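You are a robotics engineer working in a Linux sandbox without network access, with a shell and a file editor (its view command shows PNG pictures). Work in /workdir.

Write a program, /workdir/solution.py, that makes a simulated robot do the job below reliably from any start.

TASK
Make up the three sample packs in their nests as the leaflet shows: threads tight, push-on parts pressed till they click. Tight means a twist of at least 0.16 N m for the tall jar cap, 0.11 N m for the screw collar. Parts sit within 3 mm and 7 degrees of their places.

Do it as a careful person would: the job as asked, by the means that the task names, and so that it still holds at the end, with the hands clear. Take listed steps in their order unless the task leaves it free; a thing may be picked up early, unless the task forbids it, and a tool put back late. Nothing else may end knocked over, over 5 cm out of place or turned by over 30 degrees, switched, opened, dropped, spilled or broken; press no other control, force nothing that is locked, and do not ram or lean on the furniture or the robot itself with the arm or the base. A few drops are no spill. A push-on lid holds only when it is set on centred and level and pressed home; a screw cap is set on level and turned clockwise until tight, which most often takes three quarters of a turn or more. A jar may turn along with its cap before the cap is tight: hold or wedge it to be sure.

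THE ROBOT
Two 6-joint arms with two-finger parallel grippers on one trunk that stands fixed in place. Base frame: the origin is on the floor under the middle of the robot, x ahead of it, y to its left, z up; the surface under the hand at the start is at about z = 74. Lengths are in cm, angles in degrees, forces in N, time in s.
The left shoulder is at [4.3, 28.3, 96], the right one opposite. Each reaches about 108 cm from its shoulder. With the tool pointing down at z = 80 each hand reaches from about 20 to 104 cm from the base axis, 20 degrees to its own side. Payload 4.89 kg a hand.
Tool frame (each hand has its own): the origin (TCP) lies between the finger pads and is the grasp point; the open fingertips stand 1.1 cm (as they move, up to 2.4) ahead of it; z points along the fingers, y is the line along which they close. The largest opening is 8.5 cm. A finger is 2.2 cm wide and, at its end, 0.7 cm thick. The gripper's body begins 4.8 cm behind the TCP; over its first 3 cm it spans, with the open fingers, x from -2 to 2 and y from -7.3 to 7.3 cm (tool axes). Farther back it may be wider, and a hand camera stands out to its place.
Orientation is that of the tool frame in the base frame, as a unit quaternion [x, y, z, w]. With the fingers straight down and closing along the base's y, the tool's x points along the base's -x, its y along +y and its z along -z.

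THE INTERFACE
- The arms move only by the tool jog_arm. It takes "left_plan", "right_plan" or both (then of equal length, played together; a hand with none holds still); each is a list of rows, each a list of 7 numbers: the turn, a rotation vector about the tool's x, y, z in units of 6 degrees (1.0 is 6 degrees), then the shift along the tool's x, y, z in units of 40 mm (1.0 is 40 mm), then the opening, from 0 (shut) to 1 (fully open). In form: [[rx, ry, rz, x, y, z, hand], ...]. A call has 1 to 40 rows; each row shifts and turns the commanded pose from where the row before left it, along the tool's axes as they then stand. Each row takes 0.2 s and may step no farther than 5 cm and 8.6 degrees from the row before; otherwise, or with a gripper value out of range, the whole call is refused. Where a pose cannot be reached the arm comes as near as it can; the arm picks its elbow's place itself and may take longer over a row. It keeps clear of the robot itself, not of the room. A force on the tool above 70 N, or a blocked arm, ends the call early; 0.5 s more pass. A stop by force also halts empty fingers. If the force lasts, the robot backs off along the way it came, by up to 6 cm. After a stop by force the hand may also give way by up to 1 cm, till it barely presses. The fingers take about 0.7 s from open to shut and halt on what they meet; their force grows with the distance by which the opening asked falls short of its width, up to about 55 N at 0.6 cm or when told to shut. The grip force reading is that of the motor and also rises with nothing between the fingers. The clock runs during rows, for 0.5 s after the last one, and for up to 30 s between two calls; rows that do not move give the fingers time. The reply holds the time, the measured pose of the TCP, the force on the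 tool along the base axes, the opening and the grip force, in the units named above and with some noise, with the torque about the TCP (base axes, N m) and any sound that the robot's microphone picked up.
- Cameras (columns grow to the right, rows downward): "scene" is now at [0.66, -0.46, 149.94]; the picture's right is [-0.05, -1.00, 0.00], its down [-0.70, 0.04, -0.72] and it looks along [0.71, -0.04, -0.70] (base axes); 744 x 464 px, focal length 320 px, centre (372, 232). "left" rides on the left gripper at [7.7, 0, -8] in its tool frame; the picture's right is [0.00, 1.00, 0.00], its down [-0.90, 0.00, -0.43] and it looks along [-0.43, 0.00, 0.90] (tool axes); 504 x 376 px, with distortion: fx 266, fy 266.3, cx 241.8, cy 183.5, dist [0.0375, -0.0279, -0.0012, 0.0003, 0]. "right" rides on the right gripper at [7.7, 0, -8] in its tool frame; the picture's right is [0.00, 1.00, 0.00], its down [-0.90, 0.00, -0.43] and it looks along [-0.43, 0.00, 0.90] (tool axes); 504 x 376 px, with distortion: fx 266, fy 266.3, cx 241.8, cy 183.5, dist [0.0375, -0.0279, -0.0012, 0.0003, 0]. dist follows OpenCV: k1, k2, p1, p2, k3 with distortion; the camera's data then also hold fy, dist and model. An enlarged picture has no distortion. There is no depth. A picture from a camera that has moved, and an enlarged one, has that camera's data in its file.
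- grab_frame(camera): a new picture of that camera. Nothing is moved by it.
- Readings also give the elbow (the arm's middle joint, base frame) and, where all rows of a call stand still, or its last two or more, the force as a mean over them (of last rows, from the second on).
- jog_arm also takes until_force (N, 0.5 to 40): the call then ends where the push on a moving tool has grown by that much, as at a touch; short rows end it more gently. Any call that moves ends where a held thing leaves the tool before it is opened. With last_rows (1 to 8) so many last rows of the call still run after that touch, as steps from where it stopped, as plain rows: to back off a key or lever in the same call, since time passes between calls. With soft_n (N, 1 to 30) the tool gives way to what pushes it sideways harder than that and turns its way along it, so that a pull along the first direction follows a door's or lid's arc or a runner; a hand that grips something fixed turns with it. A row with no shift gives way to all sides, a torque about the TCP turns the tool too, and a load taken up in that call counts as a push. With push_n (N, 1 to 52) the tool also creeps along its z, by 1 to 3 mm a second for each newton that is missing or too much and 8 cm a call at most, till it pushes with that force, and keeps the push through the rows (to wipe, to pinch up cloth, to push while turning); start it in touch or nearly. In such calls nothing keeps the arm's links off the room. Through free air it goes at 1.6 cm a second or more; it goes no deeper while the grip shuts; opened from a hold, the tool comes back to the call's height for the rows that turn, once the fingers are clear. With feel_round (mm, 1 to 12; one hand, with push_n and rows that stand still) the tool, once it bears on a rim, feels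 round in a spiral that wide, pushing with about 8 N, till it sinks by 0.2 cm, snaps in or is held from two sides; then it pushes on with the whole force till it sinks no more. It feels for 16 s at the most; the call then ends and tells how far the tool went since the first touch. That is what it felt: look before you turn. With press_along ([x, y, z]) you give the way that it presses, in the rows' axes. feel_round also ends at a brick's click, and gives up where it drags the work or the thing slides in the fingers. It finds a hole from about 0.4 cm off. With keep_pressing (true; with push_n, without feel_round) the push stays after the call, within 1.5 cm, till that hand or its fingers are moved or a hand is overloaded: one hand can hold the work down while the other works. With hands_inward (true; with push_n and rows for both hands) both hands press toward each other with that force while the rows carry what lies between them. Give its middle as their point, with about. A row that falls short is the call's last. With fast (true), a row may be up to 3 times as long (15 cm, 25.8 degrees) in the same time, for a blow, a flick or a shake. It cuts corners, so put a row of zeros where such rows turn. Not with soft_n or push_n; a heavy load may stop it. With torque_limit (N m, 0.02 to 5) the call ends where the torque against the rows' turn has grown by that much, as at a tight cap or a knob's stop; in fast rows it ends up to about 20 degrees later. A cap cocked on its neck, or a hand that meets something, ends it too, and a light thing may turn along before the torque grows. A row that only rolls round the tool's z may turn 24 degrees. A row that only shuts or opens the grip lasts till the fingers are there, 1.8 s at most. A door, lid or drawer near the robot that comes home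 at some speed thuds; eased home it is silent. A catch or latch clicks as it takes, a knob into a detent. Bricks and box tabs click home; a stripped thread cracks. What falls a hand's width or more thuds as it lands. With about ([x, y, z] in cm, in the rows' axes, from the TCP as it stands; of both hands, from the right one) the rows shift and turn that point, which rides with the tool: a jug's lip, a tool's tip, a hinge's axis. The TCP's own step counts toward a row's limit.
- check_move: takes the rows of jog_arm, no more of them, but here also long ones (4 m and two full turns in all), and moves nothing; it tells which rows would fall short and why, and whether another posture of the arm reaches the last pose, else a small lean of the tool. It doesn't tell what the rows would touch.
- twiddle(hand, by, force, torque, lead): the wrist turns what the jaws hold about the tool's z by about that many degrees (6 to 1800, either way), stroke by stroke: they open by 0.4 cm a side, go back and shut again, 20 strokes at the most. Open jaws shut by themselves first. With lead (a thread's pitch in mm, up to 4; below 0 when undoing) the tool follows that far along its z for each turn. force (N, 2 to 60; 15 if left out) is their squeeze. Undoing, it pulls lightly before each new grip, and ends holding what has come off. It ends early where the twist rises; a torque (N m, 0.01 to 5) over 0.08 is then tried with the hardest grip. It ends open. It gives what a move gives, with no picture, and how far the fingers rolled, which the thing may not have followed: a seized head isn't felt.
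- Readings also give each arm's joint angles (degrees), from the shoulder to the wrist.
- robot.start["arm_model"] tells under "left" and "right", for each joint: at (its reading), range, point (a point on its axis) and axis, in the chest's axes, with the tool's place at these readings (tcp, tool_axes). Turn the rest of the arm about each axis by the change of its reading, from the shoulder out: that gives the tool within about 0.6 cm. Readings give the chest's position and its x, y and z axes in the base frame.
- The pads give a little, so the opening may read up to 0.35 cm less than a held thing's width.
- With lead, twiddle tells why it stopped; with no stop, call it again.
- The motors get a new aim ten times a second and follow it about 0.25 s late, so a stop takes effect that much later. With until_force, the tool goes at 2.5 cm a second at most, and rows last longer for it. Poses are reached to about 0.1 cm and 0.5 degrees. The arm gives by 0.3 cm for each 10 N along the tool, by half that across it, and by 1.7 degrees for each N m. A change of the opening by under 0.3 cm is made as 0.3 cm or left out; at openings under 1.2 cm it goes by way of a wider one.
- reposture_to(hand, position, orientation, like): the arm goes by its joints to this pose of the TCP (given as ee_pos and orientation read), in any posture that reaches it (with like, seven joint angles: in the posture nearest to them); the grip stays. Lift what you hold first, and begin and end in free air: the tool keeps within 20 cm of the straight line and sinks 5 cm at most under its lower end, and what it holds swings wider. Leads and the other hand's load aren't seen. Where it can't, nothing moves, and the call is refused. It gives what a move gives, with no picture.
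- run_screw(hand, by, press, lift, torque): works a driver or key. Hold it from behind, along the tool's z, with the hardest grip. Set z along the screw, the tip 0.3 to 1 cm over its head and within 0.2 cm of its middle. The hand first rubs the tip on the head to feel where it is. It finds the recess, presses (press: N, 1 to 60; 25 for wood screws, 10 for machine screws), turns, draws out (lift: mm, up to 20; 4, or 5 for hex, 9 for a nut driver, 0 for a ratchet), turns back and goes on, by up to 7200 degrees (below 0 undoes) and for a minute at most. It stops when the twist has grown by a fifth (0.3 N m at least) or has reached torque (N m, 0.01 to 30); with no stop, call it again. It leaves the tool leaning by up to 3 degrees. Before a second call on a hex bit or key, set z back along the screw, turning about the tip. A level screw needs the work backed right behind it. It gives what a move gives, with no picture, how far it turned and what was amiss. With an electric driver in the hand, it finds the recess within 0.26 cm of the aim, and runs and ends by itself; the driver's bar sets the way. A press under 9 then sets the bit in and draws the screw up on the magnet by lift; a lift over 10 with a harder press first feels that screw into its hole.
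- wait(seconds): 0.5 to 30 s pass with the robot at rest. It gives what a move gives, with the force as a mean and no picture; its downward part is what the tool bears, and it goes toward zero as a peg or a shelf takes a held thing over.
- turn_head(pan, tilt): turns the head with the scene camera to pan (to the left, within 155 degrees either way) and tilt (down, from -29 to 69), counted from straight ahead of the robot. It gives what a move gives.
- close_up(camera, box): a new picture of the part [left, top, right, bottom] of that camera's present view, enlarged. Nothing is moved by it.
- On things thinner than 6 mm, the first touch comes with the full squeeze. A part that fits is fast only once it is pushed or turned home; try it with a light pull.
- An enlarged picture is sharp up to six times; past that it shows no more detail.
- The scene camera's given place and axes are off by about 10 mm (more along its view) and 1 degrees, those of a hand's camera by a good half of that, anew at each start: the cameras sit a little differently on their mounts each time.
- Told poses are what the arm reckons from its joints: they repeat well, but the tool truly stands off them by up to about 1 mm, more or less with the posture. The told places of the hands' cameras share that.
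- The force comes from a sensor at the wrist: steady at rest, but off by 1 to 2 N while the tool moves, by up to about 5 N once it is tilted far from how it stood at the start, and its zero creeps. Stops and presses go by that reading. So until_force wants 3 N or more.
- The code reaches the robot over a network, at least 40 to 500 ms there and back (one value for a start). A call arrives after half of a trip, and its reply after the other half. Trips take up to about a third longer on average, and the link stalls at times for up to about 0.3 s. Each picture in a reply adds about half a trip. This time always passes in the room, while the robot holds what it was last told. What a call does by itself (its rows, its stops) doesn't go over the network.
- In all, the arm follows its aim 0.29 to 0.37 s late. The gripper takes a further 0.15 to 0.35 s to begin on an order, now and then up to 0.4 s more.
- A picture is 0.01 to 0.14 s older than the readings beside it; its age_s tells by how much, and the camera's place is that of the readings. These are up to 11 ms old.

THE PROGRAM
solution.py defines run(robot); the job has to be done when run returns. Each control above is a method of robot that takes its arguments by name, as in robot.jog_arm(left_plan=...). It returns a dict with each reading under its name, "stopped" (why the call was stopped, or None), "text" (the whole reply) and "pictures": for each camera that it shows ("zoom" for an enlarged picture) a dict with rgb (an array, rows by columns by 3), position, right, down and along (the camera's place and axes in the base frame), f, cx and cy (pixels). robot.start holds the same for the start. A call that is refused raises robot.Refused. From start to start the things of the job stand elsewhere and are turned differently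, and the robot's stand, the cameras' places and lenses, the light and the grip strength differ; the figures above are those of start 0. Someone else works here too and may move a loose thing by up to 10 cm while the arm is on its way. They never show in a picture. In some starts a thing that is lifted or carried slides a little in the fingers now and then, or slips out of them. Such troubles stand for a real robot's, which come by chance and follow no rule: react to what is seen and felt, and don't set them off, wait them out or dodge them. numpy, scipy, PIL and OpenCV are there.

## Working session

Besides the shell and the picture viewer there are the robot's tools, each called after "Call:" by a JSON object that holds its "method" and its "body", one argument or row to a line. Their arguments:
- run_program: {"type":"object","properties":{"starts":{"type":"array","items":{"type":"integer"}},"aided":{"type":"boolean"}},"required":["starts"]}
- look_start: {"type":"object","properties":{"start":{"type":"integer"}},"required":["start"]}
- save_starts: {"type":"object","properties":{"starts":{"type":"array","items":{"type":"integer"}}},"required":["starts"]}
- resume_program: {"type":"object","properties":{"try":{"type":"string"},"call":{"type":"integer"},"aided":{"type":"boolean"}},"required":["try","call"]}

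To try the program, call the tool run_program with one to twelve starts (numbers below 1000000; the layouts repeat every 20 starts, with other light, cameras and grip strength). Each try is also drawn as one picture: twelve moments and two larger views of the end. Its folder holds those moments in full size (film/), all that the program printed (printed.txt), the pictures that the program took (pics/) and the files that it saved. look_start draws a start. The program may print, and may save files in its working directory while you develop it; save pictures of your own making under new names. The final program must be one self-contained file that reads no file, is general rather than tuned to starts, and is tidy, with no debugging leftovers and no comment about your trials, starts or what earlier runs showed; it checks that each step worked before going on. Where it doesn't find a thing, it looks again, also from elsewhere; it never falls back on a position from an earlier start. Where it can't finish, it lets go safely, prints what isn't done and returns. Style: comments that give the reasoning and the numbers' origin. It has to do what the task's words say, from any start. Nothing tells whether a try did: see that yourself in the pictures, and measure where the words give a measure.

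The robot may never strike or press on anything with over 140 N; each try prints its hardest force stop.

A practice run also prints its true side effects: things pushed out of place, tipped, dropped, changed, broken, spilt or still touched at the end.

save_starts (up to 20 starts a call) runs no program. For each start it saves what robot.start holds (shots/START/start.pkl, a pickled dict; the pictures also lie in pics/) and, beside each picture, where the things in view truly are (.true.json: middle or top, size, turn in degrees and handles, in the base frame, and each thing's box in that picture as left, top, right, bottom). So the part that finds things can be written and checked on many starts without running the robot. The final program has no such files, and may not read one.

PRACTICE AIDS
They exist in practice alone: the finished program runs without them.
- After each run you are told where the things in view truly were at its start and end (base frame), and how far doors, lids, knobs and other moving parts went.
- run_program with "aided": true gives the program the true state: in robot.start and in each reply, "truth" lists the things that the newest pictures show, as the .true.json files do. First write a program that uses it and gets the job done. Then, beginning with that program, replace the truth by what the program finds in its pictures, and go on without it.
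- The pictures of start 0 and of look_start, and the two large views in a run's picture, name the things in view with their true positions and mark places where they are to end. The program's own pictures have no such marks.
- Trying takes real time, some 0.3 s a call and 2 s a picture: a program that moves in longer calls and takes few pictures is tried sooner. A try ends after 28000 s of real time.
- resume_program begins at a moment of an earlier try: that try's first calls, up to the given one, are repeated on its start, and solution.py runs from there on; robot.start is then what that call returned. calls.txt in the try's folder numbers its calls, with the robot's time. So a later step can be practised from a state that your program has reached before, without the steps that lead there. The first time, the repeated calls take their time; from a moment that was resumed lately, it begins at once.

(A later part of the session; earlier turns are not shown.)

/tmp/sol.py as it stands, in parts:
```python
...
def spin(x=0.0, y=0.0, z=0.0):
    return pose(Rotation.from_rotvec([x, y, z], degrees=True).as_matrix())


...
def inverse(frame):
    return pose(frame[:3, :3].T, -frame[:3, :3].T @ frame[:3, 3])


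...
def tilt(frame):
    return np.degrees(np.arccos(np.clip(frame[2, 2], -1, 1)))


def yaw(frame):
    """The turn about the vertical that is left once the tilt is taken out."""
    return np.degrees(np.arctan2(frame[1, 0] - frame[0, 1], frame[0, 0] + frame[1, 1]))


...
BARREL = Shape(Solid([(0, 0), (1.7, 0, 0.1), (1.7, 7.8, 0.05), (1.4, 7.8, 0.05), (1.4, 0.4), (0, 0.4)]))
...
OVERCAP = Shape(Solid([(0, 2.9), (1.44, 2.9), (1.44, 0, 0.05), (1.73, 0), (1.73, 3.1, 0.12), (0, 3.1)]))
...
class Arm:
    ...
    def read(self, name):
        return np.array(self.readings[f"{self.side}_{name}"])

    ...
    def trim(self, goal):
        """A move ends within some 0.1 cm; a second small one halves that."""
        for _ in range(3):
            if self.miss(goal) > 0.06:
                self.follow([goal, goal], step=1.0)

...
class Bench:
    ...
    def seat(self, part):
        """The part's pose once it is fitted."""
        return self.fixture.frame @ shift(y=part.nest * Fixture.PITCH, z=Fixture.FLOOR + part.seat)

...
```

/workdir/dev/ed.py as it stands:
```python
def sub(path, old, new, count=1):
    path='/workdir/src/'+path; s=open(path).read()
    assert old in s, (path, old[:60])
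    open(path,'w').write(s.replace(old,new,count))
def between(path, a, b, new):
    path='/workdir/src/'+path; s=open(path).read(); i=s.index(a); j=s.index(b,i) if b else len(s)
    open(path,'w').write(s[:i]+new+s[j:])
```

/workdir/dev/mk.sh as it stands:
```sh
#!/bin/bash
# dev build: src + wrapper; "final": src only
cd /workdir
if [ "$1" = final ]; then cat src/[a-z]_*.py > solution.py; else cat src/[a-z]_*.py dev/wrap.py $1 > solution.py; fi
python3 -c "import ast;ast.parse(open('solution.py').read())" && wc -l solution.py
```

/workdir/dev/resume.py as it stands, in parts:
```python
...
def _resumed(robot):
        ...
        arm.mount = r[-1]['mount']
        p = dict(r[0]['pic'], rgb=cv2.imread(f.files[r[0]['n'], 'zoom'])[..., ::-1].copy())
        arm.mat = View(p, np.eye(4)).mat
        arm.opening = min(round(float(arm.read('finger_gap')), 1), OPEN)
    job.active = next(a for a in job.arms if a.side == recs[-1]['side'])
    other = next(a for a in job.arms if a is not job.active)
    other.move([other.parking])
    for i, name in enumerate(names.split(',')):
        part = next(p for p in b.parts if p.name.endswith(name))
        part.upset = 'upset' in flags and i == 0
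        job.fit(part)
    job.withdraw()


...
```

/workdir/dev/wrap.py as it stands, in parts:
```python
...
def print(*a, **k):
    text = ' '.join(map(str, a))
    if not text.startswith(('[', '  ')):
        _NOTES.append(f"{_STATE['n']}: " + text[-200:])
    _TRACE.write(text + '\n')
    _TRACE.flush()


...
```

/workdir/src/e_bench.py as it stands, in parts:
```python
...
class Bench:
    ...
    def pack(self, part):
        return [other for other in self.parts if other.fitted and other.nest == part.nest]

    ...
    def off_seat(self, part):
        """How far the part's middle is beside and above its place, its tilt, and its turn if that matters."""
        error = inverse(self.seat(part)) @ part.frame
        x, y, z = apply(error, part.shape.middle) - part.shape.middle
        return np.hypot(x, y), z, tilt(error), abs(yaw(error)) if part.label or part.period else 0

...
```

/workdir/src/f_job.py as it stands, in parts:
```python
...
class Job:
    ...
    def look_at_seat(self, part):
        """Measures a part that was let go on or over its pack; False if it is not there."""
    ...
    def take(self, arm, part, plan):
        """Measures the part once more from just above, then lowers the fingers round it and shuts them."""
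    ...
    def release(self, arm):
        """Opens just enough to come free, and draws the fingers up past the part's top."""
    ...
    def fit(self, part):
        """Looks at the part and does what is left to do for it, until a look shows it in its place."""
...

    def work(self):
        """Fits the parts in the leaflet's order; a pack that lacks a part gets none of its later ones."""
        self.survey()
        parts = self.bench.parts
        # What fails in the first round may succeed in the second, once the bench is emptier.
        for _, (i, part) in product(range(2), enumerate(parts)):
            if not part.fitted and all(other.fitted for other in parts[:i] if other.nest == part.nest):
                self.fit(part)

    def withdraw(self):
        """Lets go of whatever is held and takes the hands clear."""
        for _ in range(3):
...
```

```bash
cd /workdir; cat > /tmp/e.py <<'EOF'
exec(open('/workdir/dev/ed.py').read())
sub('e_bench.py', '''        return [other for other in self.parts if other.fitted and other.nest == part.nest]''',
 '''        return [other for other in self.parts if other.fitted and other.nest == part.nest and other is not part]''')
sub('f_job.py', '''    def work(self):''', '''    def check_barrel(self):
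        """The round barrel alone can turn in its pocket while it is worked on, so its label is read again."""
        barrel = next(part for part in self.bench.parts if part.shape is BARREL)
        if barrel.fitted and self.look_at_seat(barrel) and self.bench.off_seat(barrel)[3] > 4:
            barrel.fitted = False
            self.fit(barrel)

    def work(self):''')
sub('f_job.py', '''                self.fit(part)

    def withdraw''', '''                self.fit(part)
        self.check_barrel()

    def withdraw''')
s=open('/workdir/dev/resume.py').read()
s=s.replace("""        part = next(""","""        if name == 'check':
            job.check_barrel()
            continue
        part = next(""")
open('/workdir/dev/resume.py','w').write(s)
EOF
python3 /tmp/e.py; echo "029_start67 1053 overcap,check" > dev/resume.txt; dev/mk.sh dev/resume.py; sed -n 80,140p dev/wrap.py | cut -c1-220
```

```text
2090 solution.py
        _STATE['depth'] += 1
        try:
            r = inner(*a, **k)
        finally:
            _STATE['depth'] -= 1
        if after:
            _say(name, '->', after(r, *a, **k))
        return r
    setattr(cls, name, outer)


def _six(f):
    return np.r_[f[:3, 3], rotvec(f)]


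def _hooks():
    exec(open('/dev/null').read())


_trace(Job, 'fit', lambda j, p: '=========== ' + p.name, lambda r, j, p: f"{p.name} fitted={p.fitted}")
_trace(Job, 'survey', None, lambda r, j: '\n      '.join([''] + [_err(p) for p in j.bench.parts]))
_trace(Job, 'calibrate', None, lambda r, j, a: f"{a.side} mount {_six(inverse(inverse(a.home_frame) @ camera_frame(a.lens)) @ a.mount)} fixture {_six(j.bench.fixture.frame)}")
_trace(Job, 'look_round', None, lambda r, j, s, p: f"{r} {_err(p)}")
_trace(Job, 'find_front', None, lambda r, j, a, p: _err(p))
_trace(Job, 'plan', None, lambda r, j, p: r and f"{r.arm.side} final={r.final} pick yaw {yaw(p.frame @ r.grip @ DOWN):.0f} slant {180 - tilt(p.frame @ r.grip):.0f} put yaw {yaw(r.goal @ r.grip @ DOWN):.0f} slant {180 - t
_trace(Job, 'take', None, lambda r, j, a, p, pl: f"{_err(p)} gap {a.read('finger_gap')} hold {_six(a.hold @ DOWN)}")
_trace(Job, 'check_hold', None, lambda r, j, a, v: f"{r} {_err(a.load, a.frame @ a.hold)} hold {a.hold[:3, 3]}")
_trace(Job, 'line_up', None, lambda r, j, a, g: f"{r[:3, 3] - j.bench.seat(a.load)[:3, 3]}")
_trace(Job, 'insert', None, lambda r, j, a, g: f"{r} left {((a.frame @ a.hold)[:3, 3] - g[:3, 3])}")
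_trace(Job, 'press', None, lambda r, j, a, *k: f"{r}")
_trace(Job, 'screw', None, lambda r, j, a, *k: f"{r}")
_trace(Job, 'look_at_seat', None, lambda r, j, p: f"{r} {_err(p)} off seat {np.array(j.bench.off_seat(p))}")
_trace(Job, 'press_top', lambda j, a, p: p.name, lambda r, j, a, p: p.home)
_trace(Job, 'drag', lambda j, a, p: _err(p), lambda r, j, a, p: _err(p))
_trace(Job, 'set_down', lambda j, a, g: f"{g[:3, 3]} tilt {tilt(g):.0f}")
_measure0 = measure


def measure(views, shape, f, *a, **k):
    r = _measure0(views, shape, f, *a, **k)
    if len(views) == 1:
        _say(f"measure -> share {r[1]:.2f} moved {r[0][:3, 3] - f[:3, 3]} {rotvec(r[0] @ inverse(f))}")
    return r


_RECS = []
_look0, _jobinit = Arm.look, Job.__init__


def _job_init(self, robot):
    _STATE['job'] = self
    _jobinit(self, robot)


def _look(arm, *a, **k):
    import sys, copy
    view = _look0(arm, *a, **k)
    f, callers, part, b = sys._getframe(1), [], None, _STATE['job'].bench
    while f and f.f_code.co_name != 'work':
        callers.append(f.f_code.co_name)
        if part is None and f.f_locals.get('part') is not None:
```

Call:
{"method": "resume_program", "body": {
  "try": "029_start67",
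  "call": 1053,
  "aided": true
}}

```text
start 67: the program ran to its end; ended at 3053 s after 193 calls; force stops 0; side effects: none; picture: runs/030_start67/film.png
truly, at the start (base frame, cm): square jar middle [54.8, -0.9, 76.3], turned 152.0 degrees; refill pod middle [73.3, 24.0, 76.2], turned 155.0 degrees; sealing disc middle [83.6, 31.3, 75.0], turned 153.0 degrees; square bottle middle [51.2, -29.0, 78.0], turned -177.0 degrees; dip tube pump middle [70.3, -20.7, 79.2], turned -70.0 degrees; airless barrel middle [94.6, -31.0, 77.9], turned 127.0 degrees; follower piston middle [84.0, -45.6, 74.8], turned 55.0 degrees; tall jar cap middle [83.4, 42.7, 75.5], turned -178.0 degrees; screw collar middle [77.6, -18.6, 74.9], turned 40.0 degrees; spout head middle [81.0, -8.5, 75.0], turned 55.0 degrees; airless pump middle [55.9, -10.2, 75.8], turned -160.0 degrees; airless actuator middle [76.6, 6.2, 74.8], turned -126.0 degrees; blue overcap middle [61.2, 34.6, 75.5], turned -69.0 degrees; dip tube stand middle [70.3, -20.7, 77.6], turned -70.0 degrees
truly, at the end (base frame, cm): square jar middle [68.5, 9.6, 77.7], turned -92.0 degrees; refill pod middle [68.5, 9.6, 78.2], turned 116.0 degrees; sealing disc middle [68.5, 9.6, 80.8], turned 82.0 degrees; square bottle middle [68.5, 1.0, 79.4], turned -92.0 degrees; dip tube pump middle [68.5, 1.0, 81.4], turned -42.0 degrees; airless barrel middle [68.5, -7.6, 79.3], turned -79.0 degrees; tall jar cap middle [68.5, 9.6, 80.7], turned -17.0 degrees; screw collar middle [68.5, 1.0, 83.0], turned -131.0 degrees; spout head middle [67.7, 1.0, 86.0], turned -90.0 degrees; airless pump middle [68.5, -7.6, 84.1], turned 173.0 degrees; airless actuator middle [68.5, -7.6, 85.9], turned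 111.0 degrees; blue overcap middle [68.5, -7.6, 85.8], turned -92.0 degrees
1077: trying again: the fingers did not shut on the airless barrel
1125: trying again: the airless barrel is nowhere to be seen
1165: trying again: the airless barrel is nowhere to be seen
1205: trying again: the airless barrel is nowhere to be seen
1245: trying again: the airless barrel is nowhere to be seen
```

```bash
cd /workdir; head -48 runs/030_start67/trace.txt | cut -c1-230
```

```text
[1054 2618.0] fit =========== blue overcap
[1056 2620.4]     measure -> share 0.89 moved [-0.    0.07  0.01] [-0.22 -1.09 -0.  ]
[1056 2620.4]   look_at_seat -> True blue overcap at [68.5  -7.56 85.76] yaw -30 tilt 1 ERR [-0.1   0.04 -0.04] yaw -28 truetilt 0 off seat [0.08 0.01 1.11 0.  ]
[1056 2620.4]   press_top blue overcap
[1059 2627.2]     jog 7 {'until_force': 4} z 89.59 F [-0.3, 1.5, 2.1] Tz -0.01 gap 0.0 stopped in row 7 (right hand): the force on the tool changed by as muc 
[1060 2629.6]       jog 8 {'push_n': 20} z 89.52 F [-2.0, 1.0, 21.1] Tz -0.02 gap 0.0  
[1061 2631.9]       jog 8 {'push_n': 35} z 89.5 F [-3.8, 0.4, 34.6] Tz -0.04 gap 0.0  
[1062 2634.2]       jog 8 {'push_n': 50} z 89.49 F [-6.8, -0.4, 51.0] Tz -0.03 gap 0.0  
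[1063 2635.1]     press -> 51.0
[1065 2638.0]   press_top -> True
[1067 2640.4]     measure -> share 0.88 moved [0.02 0.06 0.02] [-0.22 -1.06 -0.  ]
[1067 2640.4]   look_at_seat -> True blue overcap at [68.52 -7.58 85.77] yaw -30 tilt 1 ERR [-0.08  0.02 -0.03] yaw -28 truetilt 0 off seat [0.06 0.02 1.08 0.  ]
[1067 2640.4] fit -> blue overcap fitted=True
[1069 2643.3]   measure -> share 0.89 moved [-0.03  0.06 -0.02] [0.42 1.4  0.  ]
[1069 2643.3] look_at_seat -> True airless barrel at [68.59 -7.61 79.28] yaw 9 tilt 1 ERR [-0.01 -0.01 -0.02] yaw -2 truetilt 0 off seat [ 0.08 -0.02  1.46  9.  ]
[1069 2643.3] fit =========== airless barrel
[1071 2646.2]     measure -> share 0.76 moved [ 0.04  0.02 -0.01] [0.18 0.89 0.  ]
[1071 2646.2]   look_at_seat -> True airless barrel at [68.63 -7.63 79.29] yaw 10 tilt 1 ERR [ 0.03 -0.03 -0.01] yaw -1 truetilt 0 off seat [ 0.1  -0.01  0.91 10.  ]
[1071 2646.2]   plan -> right final=True pick yaw 25 slant 1 put yaw 15 slant 0 tilt 0 open 5.0 goal [68.53 -7.64 75.4 ]
[1074 2652.2]     measure -> share 0.78 moved [0.49 0.15 0.08] [ 0.76 -5.04 -0.  ]
[1076 2655.8]     jog 6 {'until_force': 8} z 83.26 F [0.2, 1.5, 0.9] Tz -0.02 gap 4.99  
trying again: the fingers did not shut on the airless barrel
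[1081 2664.5]     measure -> share 0.77 moved [ 0.12 -0.03 -0.01] [-0.44 -0.44  0.  ]
[1081 2664.5]     measure -> share 0.77 moved [ 0.12 -0.03 -0.01] [-0.44 -0.44  0.  ]
[1081 2664.5]     measure -> share 0.73 moved [ 0.13 -0.05 -0.01] [-0.92 -0.98  0.  ]
[1081 2664.5]     measure -> share 0.83 moved [ 0.25 -0.03  0.  ] [-0.3  -0.66  0.  ]
[1081 2664.5]     measure -> share 0.83 moved [ 0.25 -0.03  0.  ] [-0.3  -0.66  0.  ]
[1081 2664.5]     measure -> share 0.77 moved [ 0.35  0.12 -0.25] [ 1.33 -1.85  0.  ]
[1083 2668.8]     measure -> share 0.78 moved [ 0.14  0.09 -0.01] [-0.1 -1.1  0. ]
[1083 2668.8]     measure -> share 0.78 moved [ 0.14  0.09 -0.01] [-0.1 -1.1  0. ]
[1083 2668.8]     measure -> share 0.77 moved [-0.18 -0.08 -0.21] [-0.95  1.06  0.  ]
[1083 2668.8]     measure -> share 0.87 moved [ 0.2   0.26 -0.03] [-1.26  1.42  0.  ]
[1083 2668.8]     measure -> share 0.87 moved [ 0.2   0.26 -0.03] [-1.26  1.42  0.  ]
[1083 2668.8]     measure -> share 0.88 moved [-0.25 -0.12 -0.34] [-5.38  6.49  0.  ]
[1083 2668.8]   look_at_seat -> False airless barrel at [68.77 -7.53 79.36] yaw 10 tilt 4 ERR [0.27 0.07 0.06] yaw -1 truetilt 0 off seat [ 0.27  0.06  4.25 10.01]
[1085 2673.2]   look_round -> False airless barrel at [68.77 -7.53 77.9 ] yaw 0 tilt 0 ERR [ 0.27  0.07 -1.4 ] yaw -11 truetilt 0
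[1099 2695.9]   study -> False airless barrel at [ 66.31 -10.15  80.9 ] yaw 0 tilt 0 ERR [-2.19 -2.55  1.6 ] yaw -11 truetilt 0
[1102 2721.1]   look_round -> False airless barrel: none
[1104 2724.6]   look_round -> False airless barrel: none
[1106 2728.1]   look_round -> False airless barrel: none
[1108 2732.9]   look_round -> False airless barrel: none
[1110 2736.4]   look_round -> False airless barrel: none
[1112 2739.8]   look_round -> False airless barrel: none
[1115 2749.7]   look_round -> False airless barrel: none
[1117 2753.2]   look_round -> False airless barrel: none
[1119 2756.8]   look_round -> False airless barrel: none
[1121 2761.7]   look_round -> False airless barrel: none
[1123 2765.1]   look_round -> False airless barrel: none
```

```bash
cd /workdir; cat > /tmp/e.py <<'EOF'
exec(open('/workdir/dev/ed.py').read())
between('f_job.py', '''    def check_barrel(self):''', '''    def work(self):''', '''    def check_barrel(self):
        """The round barrel alone can turn in its pocket while it is worked on.

        So its label is read again at the end, and the finished pack is turned back by its overcap.
        """
        barrel, overcap = (part for part in self.bench.parts if part.shape in (BARREL, OVERCAP))
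        for _ in range(4):
            if not (overcap.fitted and self.look_at_seat(barrel)):
                return
            turn = yaw(inverse(self.bench.seat(barrel)) @ barrel.frame)
            barrel.fitted = abs(turn) < 4
            plan = None if barrel.fitted else self.plan(overcap)
            if plan is None:
                return
            self.take(plan.arm, overcap, plan)
            plan.arm.trim(plan.arm.frame @ spin(z=turn))
            self.release(plan.arm)

''')
EOF
python3 /tmp/e.py; dev/mk.sh dev/resume.py
```

```text
2101 solution.py
```

Call:
{"method": "resume_program", "body": {
  "try": "029_start67",
  "call": 1053,
  "aided": true
}}

```text
start 67: the program ran to its end; ended at 2667 s after 27 calls; force stops 0; side effects: none; picture: runs/031_start67/film.png
truly, at the start (base frame, cm): square jar middle [54.8, -0.9, 76.3], turned 152.0 degrees; refill pod middle [73.3, 24.0, 76.2], turned 155.0 degrees; sealing disc middle [83.6, 31.3, 75.0], turned 153.0 degrees; square bottle middle [51.2, -29.0, 78.0], turned -177.0 degrees; dip tube pump middle [70.3, -20.7, 79.2], turned -70.0 degrees; airless barrel middle [94.6, -31.0, 77.9], turned 127.0 degrees; follower piston middle [84.0, -45.6, 74.8], turned 55.0 degrees; tall jar cap middle [83.4, 42.7, 75.5], turned -178.0 degrees; screw collar middle [77.6, -18.6, 74.9], turned 40.0 degrees; spout head middle [81.0, -8.5, 75.0], turned 55.0 degrees; airless pump middle [55.9, -10.2, 75.8], turned -160.0 degrees; airless actuator middle [76.6, 6.2, 74.8], turned -126.0 degrees; blue overcap middle [61.2, 34.6, 75.5], turned -69.0 degrees; dip tube stand middle [70.3, -20.7, 77.6], turned -70.0 degrees
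truly, at the end (base frame, cm): square jar middle [68.5, 9.6, 77.7], turned -92.0 degrees; square bottle middle [68.5, 1.0, 79.4], turned -92.0 degrees; dip tube pump middle [68.5, 1.0, 81.4], turned -42.0 degrees; airless barrel middle [68.5, -7.6, 79.3], turned -87.0 degrees; tall jar cap middle [68.5, 9.6, 80.7], turned -17.0 degrees; screw collar middle [68.5, 1.0, 83.0], turned -131.0 degrees; spout head middle [67.7, 1.0, 86.0], turned -90.0 degrees; airless pump middle [68.5, -7.6, 84.1], turned 165.0 degrees; blue overcap middle [68.5, -7.6, 85.8], turned -99.0 degrees
```

```bash
cd /workdir; sed -n 13,48p runs/031_start67/trace.txt | cut -c1-230
```

```text
[1066 2639.2] fit -> blue overcap fitted=True
[1068 2641.9]   measure -> share 0.81 moved [ 0.17 -0.04 -0.01] [-0.85 -0.52  0.  ]
[1068 2641.9] look_at_seat -> True airless barrel at [68.66 -7.62 79.29] yaw 8 tilt 1 ERR [ 0.06 -0.02 -0.01] yaw -3 truetilt 0 off seat [ 0.13 -0.01  0.99  8.  ]
[1068 2641.9] plan -> right final=True pick yaw 0 slant 0 put yaw 0 slant 0 tilt 0 open 5.1 goal [68.53 -7.64 84.2 ]
[1071 2647.6]   measure -> share 0.96 moved [0.01 0.05 0.01] [-0.18 -1.68 -0.  ]
[1073 2651.1]   jog 6 {'until_force': 8} z 87.33 F [-0.6, 1.7, 1.0] Tz -0.02 gap 5.04  
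[1074 2653.2] take -> blue overcap at [68.49 -7.59 85.76] yaw 0 tilt 2 ERR [-0.11  0.01 -0.04] yaw 1 truetilt 0 gap 3.48 hold [-0.05 -0.    3.13  0.06 -0.08  0.17]
[1079 2660.5]   measure -> share 0.83 moved [ 0.15 -0.03 -0.02] [-0.83 -0.55  0.  ]
[1079 2660.5] look_at_seat -> True airless barrel at [68.63 -7.61 79.28] yaw 1 tilt 1 ERR [ 0.13 -0.01 -0.02] yaw -2 truetilt 0 off seat [ 0.11 -0.02  0.99  1.  ]
```

```bash
cd /workdir; dev/mk.sh final; cp -r src /tmp/src_v5; cp solution.py /tmp/final_v5.py; grep -n "open(\|pickle\|truth" solution.py
```

```text
1892 solution.py
```

Call:
{"method": "run_program", "body": {
  "starts": [100,101,102,103,104,105,106,107,108,109,110,111]
}}

```text
start 100: the program ran to its end; ended at 688 s after 391 calls; force stops 0; side effects: none; picture: runs/032_start100/film.png
truly, at the start (base frame, cm): square jar middle [65.2, -4.5, 76.3], turned -47.0 degrees; refill pod middle [73.9, 32.5, 76.2], turned -28.0 degrees; sealing disc middle [97.5, 39.3, 75.0], turned -149.0 degrees; square bottle middle [94.3, -22.4, 78.0], turned 22.0 degrees; dip tube pump middle [82.9, -17.7, 79.2], turned -65.0 degrees; airless barrel middle [79.3, -39.3, 77.9], turned 155.0 degrees; follower piston middle [69.5, -13.6, 74.8], turned 4.0 degrees; tall jar cap middle [60.9, 15.8, 75.5], turned 42.0 degrees; screw collar middle [59.8, -22.8, 74.9], turned 29.0 degrees; spout head middle [86.1, -32.6, 75.0], turned 25.0 degrees; airless pump middle [72.5, -45.2, 75.8], turned 143.0 degrees; airless actuator middle [90.5, 40.4, 74.8], turned 143.0 degrees; blue overcap middle [85.5, 32.0, 75.5], turned 84.0 degrees; dip tube stand middle [82.9, -17.7, 77.6], turned -65.0 degrees
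truly, at the end (base frame, cm): square jar middle [78.5, 9.6, 77.7], turned -92.0 degrees; refill pod middle [78.5, 9.6, 78.2], turned -46.0 degrees; square bottle middle [78.5, 1.0, 79.4], turned -92.0 degrees; dip tube pump middle [78.5, 1.0, 81.4], turned -53.0 degrees; airless barrel middle [78.5, -7.6, 79.3], turned -87.0 degrees; follower piston middle [78.5, -7.6, 76.6], turned 23.0 degrees; tall jar cap middle [78.5, 9.6, 80.7], turned -148.0 degrees; screw collar middle [78.5, 1.0, 83.0], turned 51.0 degrees; spout head middle [77.6, 1.0, 86.0], turned -90.0 degrees; airless pump middle [78.5, -7.6, 84.1], turned 174.0 degrees; blue overcap middle [78.5, -7.6, 85.8], turned 54.0 degrees
trying again: the tall jar cap is not where it was
all three packs are made up

start 101: the program ran to its end; ended at 645 s after 386 calls; force stops 0; side effects: none; picture: runs/032_start101/film.png
truly, at the start (base frame, cm): square jar middle [52.4, 20.0, 76.3], turned -69.0 degrees; refill pod middle [76.3, -8.7, 76.2], turned 98.0 degrees; sealing disc middle [50.6, 37.5, 75.0], turned -171.0 degrees; square bottle middle [46.5, -50.6, 78.0], turned 17.0 degrees; dip tube pump middle [81.5, -35.2, 79.2], turned -116.0 degrees; airless barrel middle [38.4, -32.1, 77.9], turned -135.0 degrees; follower piston middle [69.5, -42.5, 74.8], turned -136.0 degrees; tall jar cap middle [66.6, 13.8, 75.5], turned 99.0 degrees; screw collar middle [72.7, -18.5, 74.9], turned -65.0 degrees; spout head middle [62.8, -36.7, 75.0], turned -122.0 degrees; airless pump middle [61.7, -43.5, 75.8], turned -118.0 degrees; airless actuator middle [67.4, 22.2, 74.8], turned -137.0 degrees; blue overcap middle [67.9, 39.0, 75.5], turned 173.0 degrees; dip tube stand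 middle [81.5, -35.2, 77.6], turned -116.0 degrees
truly, at the end (base frame, cm): square jar middle [63.5, -0.4, 77.7], turned -92.0 degrees; refill pod middle [63.5, -0.4, 78.2], turned 114.0 degrees; sealing disc middle [63.5, -0.4, 80.8], turned 157.0 degrees; square bottle middle [63.5, -9.0, 79.4], turned -92.0 degrees; dip tube pump middle [63.5, -9.0, 81.4], turned -102.0 degrees; airless barrel middle [63.5, -17.6, 79.3], turned -89.0 degrees; tall jar cap middle [63.5, -0.4, 80.7], turned -90.0 degrees; screw collar middle [63.5, -9.0, 83.0], turned -44.0 degrees; spout head middle [62.7, -9.0, 86.1], turned -90.0 degrees; airless pump middle [63.5, -17.6, 84.1], turned -102.0 degrees; airless actuator middle [63.5, -17.6, 85.9], turned -167.0 degrees; blue overcap middle [63.5, -17.6, 85.8], turned 128.0 degrees
all three packs are made up

start 102: the program ran to its end; ended at 699 s after 403 calls; force stops 0; side effects: none; picture: runs/032_start102/film.png
truly, at the start (base frame, cm): square jar middle [52.3, 42.1, 76.3], turned -100.0 degrees; refill pod middle [83.6, 45.2, 76.2], turned 175.0 degrees; sealing disc middle [63.1, 16.7, 75.0], turned 114.0 degrees; square bottle middle [70.5, -15.5, 78.0], turned 174.0 degrees; dip tube pump middle [81.9, -22.9, 79.2], turned -85.0 degrees; airless barrel middle [74.2, -41.8, 77.9], turned -127.0 degrees; follower piston middle [52.2, -5.7, 74.8], turned -21.0 degrees; tall jar cap middle [71.0, 45.7, 75.5], turned 64.0 degrees; screw collar middle [69.8, -35.0, 74.9], turned -115.0 degrees; spout head middle [61.2, -4.5, 75.0], turned 18.0 degrees; airless pump middle [86.2, -33.5, 75.8], turned -3.0 degrees; airless actuator middle [65.8, 32.6, 74.8], turned 79.0 degrees;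 blue overcap middle [80.8, 57.2, 75.5], turned -36.0 degrees; dip tube stand middle [81.9, -22.9, 77.6], turned -85.0 degrees
truly, at the end (base frame, cm): square jar middle [73.5, 14.6, 77.7], turned -92.0 degrees; refill pod middle [73.5, 14.6, 78.2], turned 157.0 degrees; sealing disc middle [73.5, 14.6, 80.8], turned 113.0 degrees; square bottle middle [73.5, 6.0, 79.4], turned -92.0 degrees; dip tube pump middle [73.5, 6.0, 81.4], turned -58.0 degrees; airless barrel middle [73.5, -2.6, 79.3], turned -88.0 degrees; tall jar cap middle [73.5, 14.6, 80.7], turned -137.0 degrees; screw collar middle [73.5, 6.0, 83.0], turned -87.0 degrees; spout head middle [72.6, 6.0, 86.0], turned -90.0 degrees; airless pump middle [73.5, -2.6, 84.1], turned 12.0 degrees; airless actuator middle [73.5, -2.6, 85.9], turned 46.0 degrees; blue overcap middle [73.5, -2.6, 85.8], turned -84.0 degrees
all three packs are made up

start 103: the program ran to its end; ended at 776 s after 405 calls; force stops 0; side effects: none; picture: runs/032_start103/film.png
truly, at the start (base frame, cm): square jar middle [87.8, 27.8, 76.3], turned 150.0 degrees; refill pod middle [53.3, -7.5, 76.2], turned 10.0 degrees; sealing disc middle [75.6, 15.4, 75.0], turned -35.0 degrees; square bottle middle [54.8, -35.7, 78.0], turned 40.0 degrees; dip tube pump middle [78.0, -39.9, 79.2], turned -51.0 degrees; airless barrel middle [87.6, -33.1, 77.9], turned 179.0 degrees; tall jar cap middle [62.6, 33.6, 75.5], turned -24.0 degrees; screw collar middle [64.5, -8.3, 74.9], turned -172.0 degrees; spout head middle [64.6, -1.9, 75.0], turned 11.0 degrees; airless pump middle [81.0, -48.5, 75.8], turned 60.0 degrees; airless actuator middle [59.4, -5.3, 74.8], turned -73.0 degrees; blue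 overcap middle [80.9, -12.4, 75.5], turned -177.0 degrees; leaflet middle [98.9, -5.0, 87.3], turned -83.0 degrees; dip tube stand middle [78.0, -39.9, 77.6], turned -51.0 degrees
truly, at the end (base frame, cm): square jar middle [73.5, -0.4, 77.7], turned -92.0 degrees; refill pod middle [73.5, -0.4, 78.2], turned 7.0 degrees; sealing disc middle [73.5, -0.4, 80.8], turned -50.0 degrees; square bottle middle [73.5, -9.0, 79.4], turned -91.0 degrees; airless barrel middle [73.5, -17.6, 79.3], turned -91.0 degrees; tall jar cap middle [73.5, -0.4, 80.7], turned 135.0 degrees; screw collar middle [73.5, -9.0, 83.0], turned -179.0 degrees; spout head middle [72.7, -9.0, 86.0], turned -89.0 degrees; airless pump middle [73.5, -17.6, 84.1], turned 89.0 degrees; airless actuator middle [73.5, -17.6, 85.9], turned -87.0 degrees; blue overcap middle [73.5, -17.6, 85.8], turned -176.0 degrees
all three packs are made up

start 104: the program ran to its end; ended at 786 s after 391 calls; force stops 0; side effects: none; picture: runs/032_start104/film.png
truly, at the start (base frame, cm): square jar middle [70.6, 26.1, 76.3], turned -109.0 degrees; refill pod middle [74.9, 11.3, 76.2], turned -89.0 degrees; sealing disc middle [81.8, 30.0, 75.0], turned 102.0 degrees; square bottle middle [64.4, -56.3, 78.0], turned -147.0 degrees; dip tube pump middle [82.5, -40.1, 79.2], turned -109.0 degrees; airless barrel middle [51.3, -45.2, 77.9], turned 150.0 degrees; follower piston middle [73.3, -28.7, 74.8], turned -138.0 degrees; tall jar cap middle [54.8, -4.1, 75.5], turned 19.0 degrees; screw collar middle [75.5, -10.7, 74.9], turned 159.0 degrees; spout head middle [73.5, -35.6, 75.0], turned -164.0 degrees; airless pump middle [58.2, -20.7, 75.8], turned 61.0 degrees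; airless actuator middle [61.0, 35.1, 74.8], turned 56.0 degrees; blue overcap middle [48.8, 11.6, 75.5], turned -14.0 degrees; dip tube stand middle [82.5, -40.1, 77.6], turned -109.0 degrees
truly, at the end (base frame, cm): square jar middle [68.5, -0.4, 77.7], turned -92.0 degrees; refill pod middle [68.5, -0.4, 78.2], turned -106.0 degrees; sealing disc middle [68.5, -0.4, 80.8], turned 72.0 degrees; square bottle middle [68.5, -9.0, 79.4], turned -91.0 degrees; airless barrel middle [68.5, -17.6, 79.3], turned -87.0 degrees; follower piston middle [68.5, -17.6, 76.6], turned -114.0 degrees; tall jar cap middle [68.5, -0.4, 80.7], turned -152.0 degrees; screw collar middle [68.5, -9.0, 83.0], turned 164.0 degrees; spout head middle [67.7, -9.0, 86.0], turned -88.0 degrees; airless pump middle [68.5, -17.6, 84.1], turned 61.0 degrees; airless actuator middle [68.5, -17.6, 85.9], turned 11.0 degrees; blue overcap middle [68.5, -17.6, 85.8], turned -29.0 degrees
all three packs are made up

start 105: the program ran to its end; ended at 874 s after 403 calls; force stops 0; side effects: none; picture: runs/032_start105/film.png
truly, at the start (base frame, cm): square jar middle [45.1, -0.4, 76.3], turned 57.0 degrees; refill pod middle [73.3, 41.2, 76.2], turned -80.0 degrees; sealing disc middle [54.0, 11.9, 75.0], turned 112.0 degrees; square bottle middle [71.4, -14.7, 78.0], turned -55.0 degrees; dip tube pump middle [66.7, -36.9, 79.2], turned -101.0 degrees; airless barrel middle [50.5, -52.7, 77.9], turned 172.0 degrees; follower piston middle [74.5, -25.9, 74.8], turned -137.0 degrees; tall jar cap middle [71.4, 7.7, 75.5], turned 149.0 degrees; screw collar middle [60.5, -54.3, 74.9], turned -21.0 degrees; spout head middle [62.4, -46.3, 75.0], turned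 -142.0 degrees; airless pump middle [68.6, -28.3, 75.8], turned -159.0 degrees; airless actuator middle [58.3, 22.7, 74.8], turned -130.0 degrees; blue overcap middle [73.2, 30.1, 75.5], turned -107.0 degrees; dip tube stand middle [66.7, -36.9, 77.6], turned -101.0 degrees
truly, at the end (base frame, cm): square jar middle [63.5, -0.4, 77.7], turned -91.0 degrees; refill pod middle [63.5, -0.4, 78.2], turned -110.0 degrees; sealing disc middle [63.5, -0.4, 80.8], turned 96.0 degrees; square bottle middle [63.5, -9.0, 79.4], turned -92.0 degrees; dip tube pump middle [63.5, -9.0, 81.4], turned -73.0 degrees; airless barrel middle [63.5, -17.6, 79.3], turned -94.0 degrees; follower piston middle [63.5, -17.7, 76.6], turned -128.0 degrees; tall jar cap middle [63.5, -0.4, 80.7], turned -51.0 degrees; screw collar middle [63.5, -9.0, 83.0], turned 32.0 degrees; spout head middle [62.7, -9.0, 86.0], turned -89.0 degrees; airless pump middle [63.5, -17.6, 84.1], turned -164.0 degrees; airless actuator middle [63.5, -17.6, 85.9], turned -167.0 degrees; blue overcap middle [63.5, -17.6, 85.8], turned -157.0 degrees
all three packs are made up

start 106: the program ran to its end; ended at 708 s after 390 calls; force stops 0; side effects: none; picture: runs/032_start106/film.png
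truly, at the start (base frame, cm): square jar middle [60.5, 26.8, 76.3], turned -36.0 degrees; refill pod middle [64.4, 14.1, 76.2], turned -43.0 degrees; sealing disc middle [76.1, 31.0, 75.0], turned 163.0 degrees; square bottle middle [62.2, -29.8, 78.0], turned -127.0 degrees; dip tube pump middle [70.7, -38.1, 79.2], turned -84.0 degrees; airless barrel middle [53.3, -49.6, 77.9], turned -82.0 degrees; follower piston middle [56.4, -44.1, 74.8], turned 30.0 degrees; tall jar cap middle [46.9, 10.7, 75.5], turned -88.0 degrees; screw collar middle [69.9, -20.8, 74.9], turned 121.0 degrees; spout head middle [69.6, -14.7, 75.0], turned 118.0 degrees; airless pump middle [52.9, -38.4, 75.8], turned -89.0 degrees; airless actuator middle [73.4, 22.0, 74.8], turned 174.0 degrees; blue overcap middle [43.3, -11.1, 75.5], turned -136.0 degrees; leaflet middle [85.9, -10.4, 87.3], turned -84.0 degrees; dip tube stand middle [70.7, -38.1, 77.6], turned -84.0 degrees
truly, at the end (base frame, cm): square jar middle [58.5, -0.4, 77.7], turned -92.0 degrees; refill pod middle [58.5, -0.4, 78.2], turned -60.0 degrees; sealing disc middle [58.5, -0.4, 80.7], turned 127.0 degrees; square bottle middle [58.5, -9.0, 79.4], turned -92.0 degrees; dip tube pump middle [58.5, -9.0, 81.4], turned -58.0 degrees; airless barrel middle [58.5, -17.6, 79.3], turned -92.0 degrees; tall jar cap middle [58.5, -0.4, 80.7], turned 83.0 degrees; screw collar middle [58.5, -9.0, 83.0], turned 140.0 degrees; spout head middle [57.7, -9.0, 86.0], turned -90.0 degrees; airless pump middle [58.5, -17.6, 84.1], turned -75.0 degrees; airless actuator middle [58.5, -17.6, 85.9], turned 143.0 degrees; blue overcap middle [58.5, -17.6, 85.8], turned -136.0 degrees
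all three packs are made up

start 107: the program ran to its end; ended at 778 s after 406 calls; force stops 0; side effects: none; picture: runs/032_start107/film.png
truly, at the start (base frame, cm): square jar middle [54.8, -0.9, 76.3], turned 152.0 degrees; refill pod middle [73.3, 24.0, 76.2], turned 155.0 degrees; sealing disc middle [83.6, 31.3, 75.0], turned 153.0 degrees; square bottle middle [51.2, -28.9, 78.0], turned -177.0 degrees; dip tube pump middle [70.4, -20.7, 79.2], turned -70.0 degrees; airless barrel middle [94.6, -30.9, 77.9], turned 127.0 degrees; follower piston middle [84.0, -45.6, 74.8], turned 55.0 degrees; tall jar cap middle [83.4, 42.8, 75.5], turned -178.0 degrees; screw collar middle [77.6, -18.6, 74.9], turned 40.0 degrees; spout head middle [81.0, -8.5, 75.0], turned 55.0 degrees; airless pump middle [55.9, -10.2, 75.8], turned -160.0 degrees; airless actuator middle [76.6, 6.2, 74.8], turned -126.0 degrees; blue overcap middle [61.2, 34.6, 75.5], turned -69.0 degrees; dip tube stand middle [70.4, -20.7, 77.6], turned -70.0 degrees; leaflet middle [95.5, -3.8, 87.3], turned -93.0 degrees
truly, at the end (base frame, cm): square jar middle [68.5, 9.6, 77.7], turned -92.0 degrees; refill pod middle [68.5, 9.6, 78.2], turned 139.0 degrees; sealing disc middle [68.5, 9.6, 80.7], turned 140.0 degrees; square bottle middle [68.5, 1.0, 79.4], turned -92.0 degrees; dip tube pump middle [68.5, 1.0, 81.4], turned -59.0 degrees; airless barrel middle [68.5, -7.6, 79.3], turned -92.0 degrees; tall jar cap middle [68.5, 9.6, 80.7], turned -20.0 degrees; screw collar middle [68.5, 1.0, 83.0], turned 62.0 degrees; spout head middle [67.6, 1.0, 86.0], turned -90.0 degrees; airless pump middle [68.5, -7.6, 84.1], turned -161.0 degrees; airless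 actuator middle [68.5, -7.6, 85.9], turned -145.0 degrees; blue overcap middle [68.5, -7.6, 85.8], turned -99.0 degrees
all three packs are made up

start 108: the program ran to its end; ended at 719 s after 384 calls; force stops 0; side effects: none; picture: runs/032_start108/film.png
truly, at the start (base frame, cm): square jar middle [68.4, 38.6, 76.3], turned -98.0 degrees; refill pod middle [51.4, -2.6, 76.2], turned -58.0 degrees; sealing disc middle [51.1, 18.4, 75.0], turned 149.0 degrees; square bottle middle [76.6, -25.8, 78.0], turned 2.0 degrees; dip tube pump middle [74.0, -16.8, 79.2], turned -113.0 degrees; airless barrel middle [48.4, -39.4, 77.9], turned -143.0 degrees; follower piston middle [64.4, -35.6, 74.8], turned 124.0 degrees; tall jar cap middle [79.7, 27.3, 75.5], turned 100.0 degrees; screw collar middle [66.3, -44.8, 74.9], turned 96.0 degrees; spout head middle [74.9, -33.0, 75.0], turned 155.0 degrees; airless pump middle [47.6, -25.5, 75.8], turned -52.0 degrees; airless actuator middle [74.8, 9.5, 74.8], turned 34.0 degrees; blue overcap middle [55.8, 37.4, 75.5], turned 41.0 degrees; dip tube stand middle [74.0, -16.8, 77.6], turned -113.0 degrees
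truly, at the end (base frame, cm): square jar middle [63.5, 14.6, 77.7], turned -92.0 degrees; refill pod middle [63.5, 14.6, 78.2], turned -46.0 degrees; sealing disc middle [63.5, 14.6, 80.8], turned 148.0 degrees; square bottle middle [63.5, 6.0, 79.4], turned -92.0 degrees; dip tube pump middle [63.5, 6.0, 81.4], turned -83.0 degrees; airless barrel middle [63.5, -2.6, 79.3], turned -91.0 degrees; tall jar cap middle [63.5, 14.6, 80.7], turned -86.0 degrees; screw collar middle [63.5, 6.0, 83.0], turned 149.0 degrees; spout head middle [62.6, 6.0, 86.0], turned -89.0 degrees; airless pump middle [63.5, -2.6, 84.1], turned -37.0 degrees; airless actuator middle [63.5, -2.6, 85.9], turned 20.0 degrees; blue overcap middle [63.5, -2.6, 85.8], turned 12.0 degrees
all three packs are made up

start 109: the program ran to its end; ended at 743 s after 407 calls; force stops 0; side effects: none; picture: runs/032_start109/film.png
truly, at the start (base frame, cm): square jar middle [82.1, 14.3, 76.3], turned 175.0 degrees; refill pod middle [63.0, -3.2, 76.2], turned 64.0 degrees; sealing disc middle [66.9, 7.0, 75.0], turned 162.0 degrees; square bottle middle [59.5, -45.7, 78.0], turned 42.0 degrees; dip tube pump middle [74.7, -30.7, 79.2], turned -74.0 degrees; airless barrel middle [56.7, -33.1, 77.9], turned -139.0 degrees; follower piston middle [58.8, -24.4, 74.8], turned 44.0 degrees; tall jar cap middle [65.6, 17.0, 75.5], turned -38.0 degrees; screw collar middle [82.6, -16.5, 74.9], turned -159.0 degrees; spout head middle [89.0, -39.2, 75.0], turned -74.0 degrees; airless pump middle [63.3, -33.3, 75.8], turned 90.0 degrees; airless actuator middle [76.3, 22.1, 74.8], turned -96.0 degrees; blue overcap middle [77.1, 37.1, 75.5], turned 158.0 degrees; dip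 tube stand middle [74.7, -30.7, 77.6], turned -74.0 degrees
truly, at the end (base frame, cm): square jar middle [73.5, -0.4, 77.7], turned -92.0 degrees; refill pod middle [73.5, -0.4, 78.2], turned 57.0 degrees; sealing disc middle [73.5, -0.5, 80.8], turned 158.0 degrees; square bottle middle [73.5, -9.0, 79.4], turned -90.0 degrees; airless barrel middle [73.5, -17.6, 79.3], turned -89.0 degrees; tall jar cap middle [73.5, -0.4, 80.7], turned 136.0 degrees; screw collar middle [73.5, -9.0, 83.0], turned -132.0 degrees; spout head middle [72.7, -8.9, 86.0], turned -91.0 degrees; airless pump middle [73.5, -17.6, 84.1], turned 105.0 degrees; airless actuator middle [73.5, -17.6, 85.9], turned -127.0 degrees; blue overcap middle [73.5, -17.6, 85.8], turned 98.0 degrees
all three packs are made up

start 110: the program ran to its end; ended at 756 s after 405 calls; force stops 0; side effects: none; picture: runs/032_start110/film.png
truly, at the start (base frame, cm): square jar middle [73.7, -11.4, 76.3], turned -16.0 degrees; refill pod middle [48.0, -18.7, 76.2], turned 168.0 degrees; sealing disc middle [50.0, 1.3, 75.0], turned 146.0 degrees; square bottle middle [58.1, -55.9, 78.0], turned -42.0 degrees; dip tube pump middle [75.2, -35.2, 79.2], turned -93.0 degrees; airless barrel middle [75.3, -52.0, 77.9], turned -37.0 degrees; follower piston middle [54.4, -26.4, 74.8], turned 84.0 degrees; tall jar cap middle [64.7, 32.8, 75.5], turned -129.0 degrees; screw collar middle [62.5, -31.5, 74.9], turned 7.0 degrees; spout head middle [55.4, -17.0, 75.0], turned 96.0 degrees; airless pump middle [40.6, -40.7, 75.8], turned 16.0 degrees; airless actuator middle [73.4, -4.1, 74.8], turned 26.0 degrees; blue overcap middle [77.3, 24.6, 75.5], turned 133.0 degrees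; dip tube stand middle [75.2, -35.2, 77.6], turned -93.0 degrees; approved bin middle [93.2, -63.0, 77.7], turned -92.0 degrees; leaflet middle [91.3, -7.9, 87.3], turned -93.0 degrees
truly, at the end (base frame, cm): square jar middle [63.5, -0.4, 77.7], turned -91.0 degrees; refill pod middle [63.5, -0.4, 78.2], turned -177.0 degrees; sealing disc middle [63.5, -0.5, 80.7], turned 150.0 degrees; square bottle middle [63.5, -9.0, 79.4], turned -92.0 degrees; dip tube pump middle [63.5, -9.0, 81.4], turned -77.0 degrees; airless barrel middle [63.5, -17.6, 79.3], turned -92.0 degrees; tall jar cap middle [63.5, -0.4, 80.7], turned 28.0 degrees; screw collar middle [63.5, -9.0, 83.0], turned 29.0 degrees; spout head middle [62.7, -9.0, 86.0], turned -90.0 degrees; airless pump middle [63.5, -17.6, 84.1], turned 46.0 degrees; airless actuator middle [63.5, -17.6, 85.9], turned 25.0 degrees; blue overcap middle [63.5, -17.6, 85.8], turned 103.0 degrees
all three packs are made up

start 111: the program ran to its end; ended at 852 s after 407 calls; force stops 0; side effects: none; picture: runs/032_start111/film.png
truly, at the start (base frame, cm): square jar middle [57.7, 22.3, 76.3], turned -172.0 degrees; refill pod middle [80.9, -6.5, 76.2], turned -80.0 degrees; sealing disc middle [79.3, 12.5, 75.0], turned 60.0 degrees; square bottle middle [52.3, 4.0, 78.0], turned -148.0 degrees; dip tube pump middle [71.6, -19.7, 79.2], turned -78.0 degrees; airless barrel middle [81.7, -31.7, 77.9], turned 151.0 degrees; follower piston middle [59.6, -22.7, 74.8], turned -115.0 degrees; tall jar cap middle [70.0, 55.9, 75.5], turned 25.0 degrees; screw collar middle [73.7, -40.8, 74.9], turned -128.0 degrees; spout head middle [57.0, -38.8, 75.0], turned -159.0 degrees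; airless pump middle [56.5, -11.5, 75.8], turned 99.0 degrees; airless actuator middle [70.3, 36.9, 74.8], turned 61.0 degrees; blue overcap middle [68.0, 30.1, 75.5], turned 28.0 degrees; dip tube stand middle [71.6, -19.7, 77.6], turned -78.0 degrees
truly, at the end (base frame, cm): square jar middle [68.5, 14.6, 77.7], turned -92.0 degrees; refill pod middle [68.5, 14.6, 78.2], turned -65.0 degrees; sealing disc middle [68.5, 14.6, 80.7], turned 58.0 degrees; square bottle middle [68.5, 6.0, 79.4], turned -91.0 degrees; dip tube pump middle [68.5, 6.0, 81.4], turned -49.0 degrees; airless barrel middle [68.5, -2.6, 79.3], turned -92.0 degrees; tall jar cap middle [68.5, 14.6, 80.7], turned -176.0 degrees; screw collar middle [68.5, 6.0, 83.0], turned -91.0 degrees; spout head middle [67.7, 6.0, 86.0], turned -89.0 degrees; airless pump middle [68.5, -2.6, 84.1], turned 110.0 degrees; airless actuator middle [68.5, -2.6, 85.9], turned 29.0 degrees; blue overcap middle [68.5, -2.6, 85.8], turned -5.0 degrees
trying again: the square jar is not where it was
all three packs are made up
```

```bash
cd /workdir; python3 - <<'EOF'
import pickle,glob,re
for d in sorted(glob.glob('/workdir/runs/025_*'))+sorted(glob.glob('/workdir/runs/029_*')):
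    log=pickle.load(open(d+'/log.pkl','rb'))
    seq=[]
    for n,(name,kw,r) in enumerate(log):
        if isinstance(r,dict):
            for t in r.get('truth') or []:
                if t['name']=='airless barrel' and abs(t['centre'][2]-79.3)<0.25 and (not seq or seq[-1][1]!=t['yaw']):
                    seq.append((n,t['yaw']))
    tr=open(d+'/trace.txt').read()
    ff=re.findall(r'find_front -> airless barrel.*ERR \[.*?\] yaw (\S+)',tr)
    ls=re.findall(r'look_at_seat -> True airless barrel.*?yaw (\S+) tilt.*ERR \[.*?\] yaw (\S+)',tr)
    print(d[-11:],'front err',ff,'seat (est,err)',ls,[(n,int(y)) for n,y in seq][:9])
EOF
```

```text
025_start40 front err ['-1'] seat (est,err) [('1', '-0')] [(98, -89), (155, -88), (389, -89)]
025_start41 front err ['-1'] seat (est,err) [('3', '1')] [(89, -88)]
025_start42 front err ['-1'] seat (est,err) [('0', '-2')] [(106, -88), (162, -89)]
025_start43 front err ['1'] seat (est,err) [('-1', '0')] [(97, -91), (143, -90)]
025_start44 front err ['-2'] seat (est,err) [('3', '1')] [(152, -88), (248, -89), (249, -91), (468, -89)]
025_start51 front err ['-1', '0'] seat (est,err) [('-2', '-2')] [(142, -6), (163, -90), (421, -89)]
025_start54 front err ['-1'] seat (est,err) [('2', '0')] [(103, -88)]
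025_start59 front err ['-2'] seat (est,err) [('2', '1')] [(96, -89)]
029_start62 front err ['-0', '1'] seat (est,err) [('-0', '3')] [(144, -93), (443, -92), (444, -91)]
029_start65 front err ['-1', '-0'] seat (est,err) [('-1', '-1')] [(206, 172), (245, 174), (265, -90), (421, -92)]
029_start67 front err ['-37', '1'] seat (est,err) [('-2', '-2')] [(218, -33), (238, -90), (400, -89), (428, -81), (429, -80), (467, -79), (468, -78), (707, -79)]
029_start69 front err ['0', '-0'] seat (est,err) [('1', '1')] [(226, -177), (244, -90), (325, -89), (661, -90)]
```

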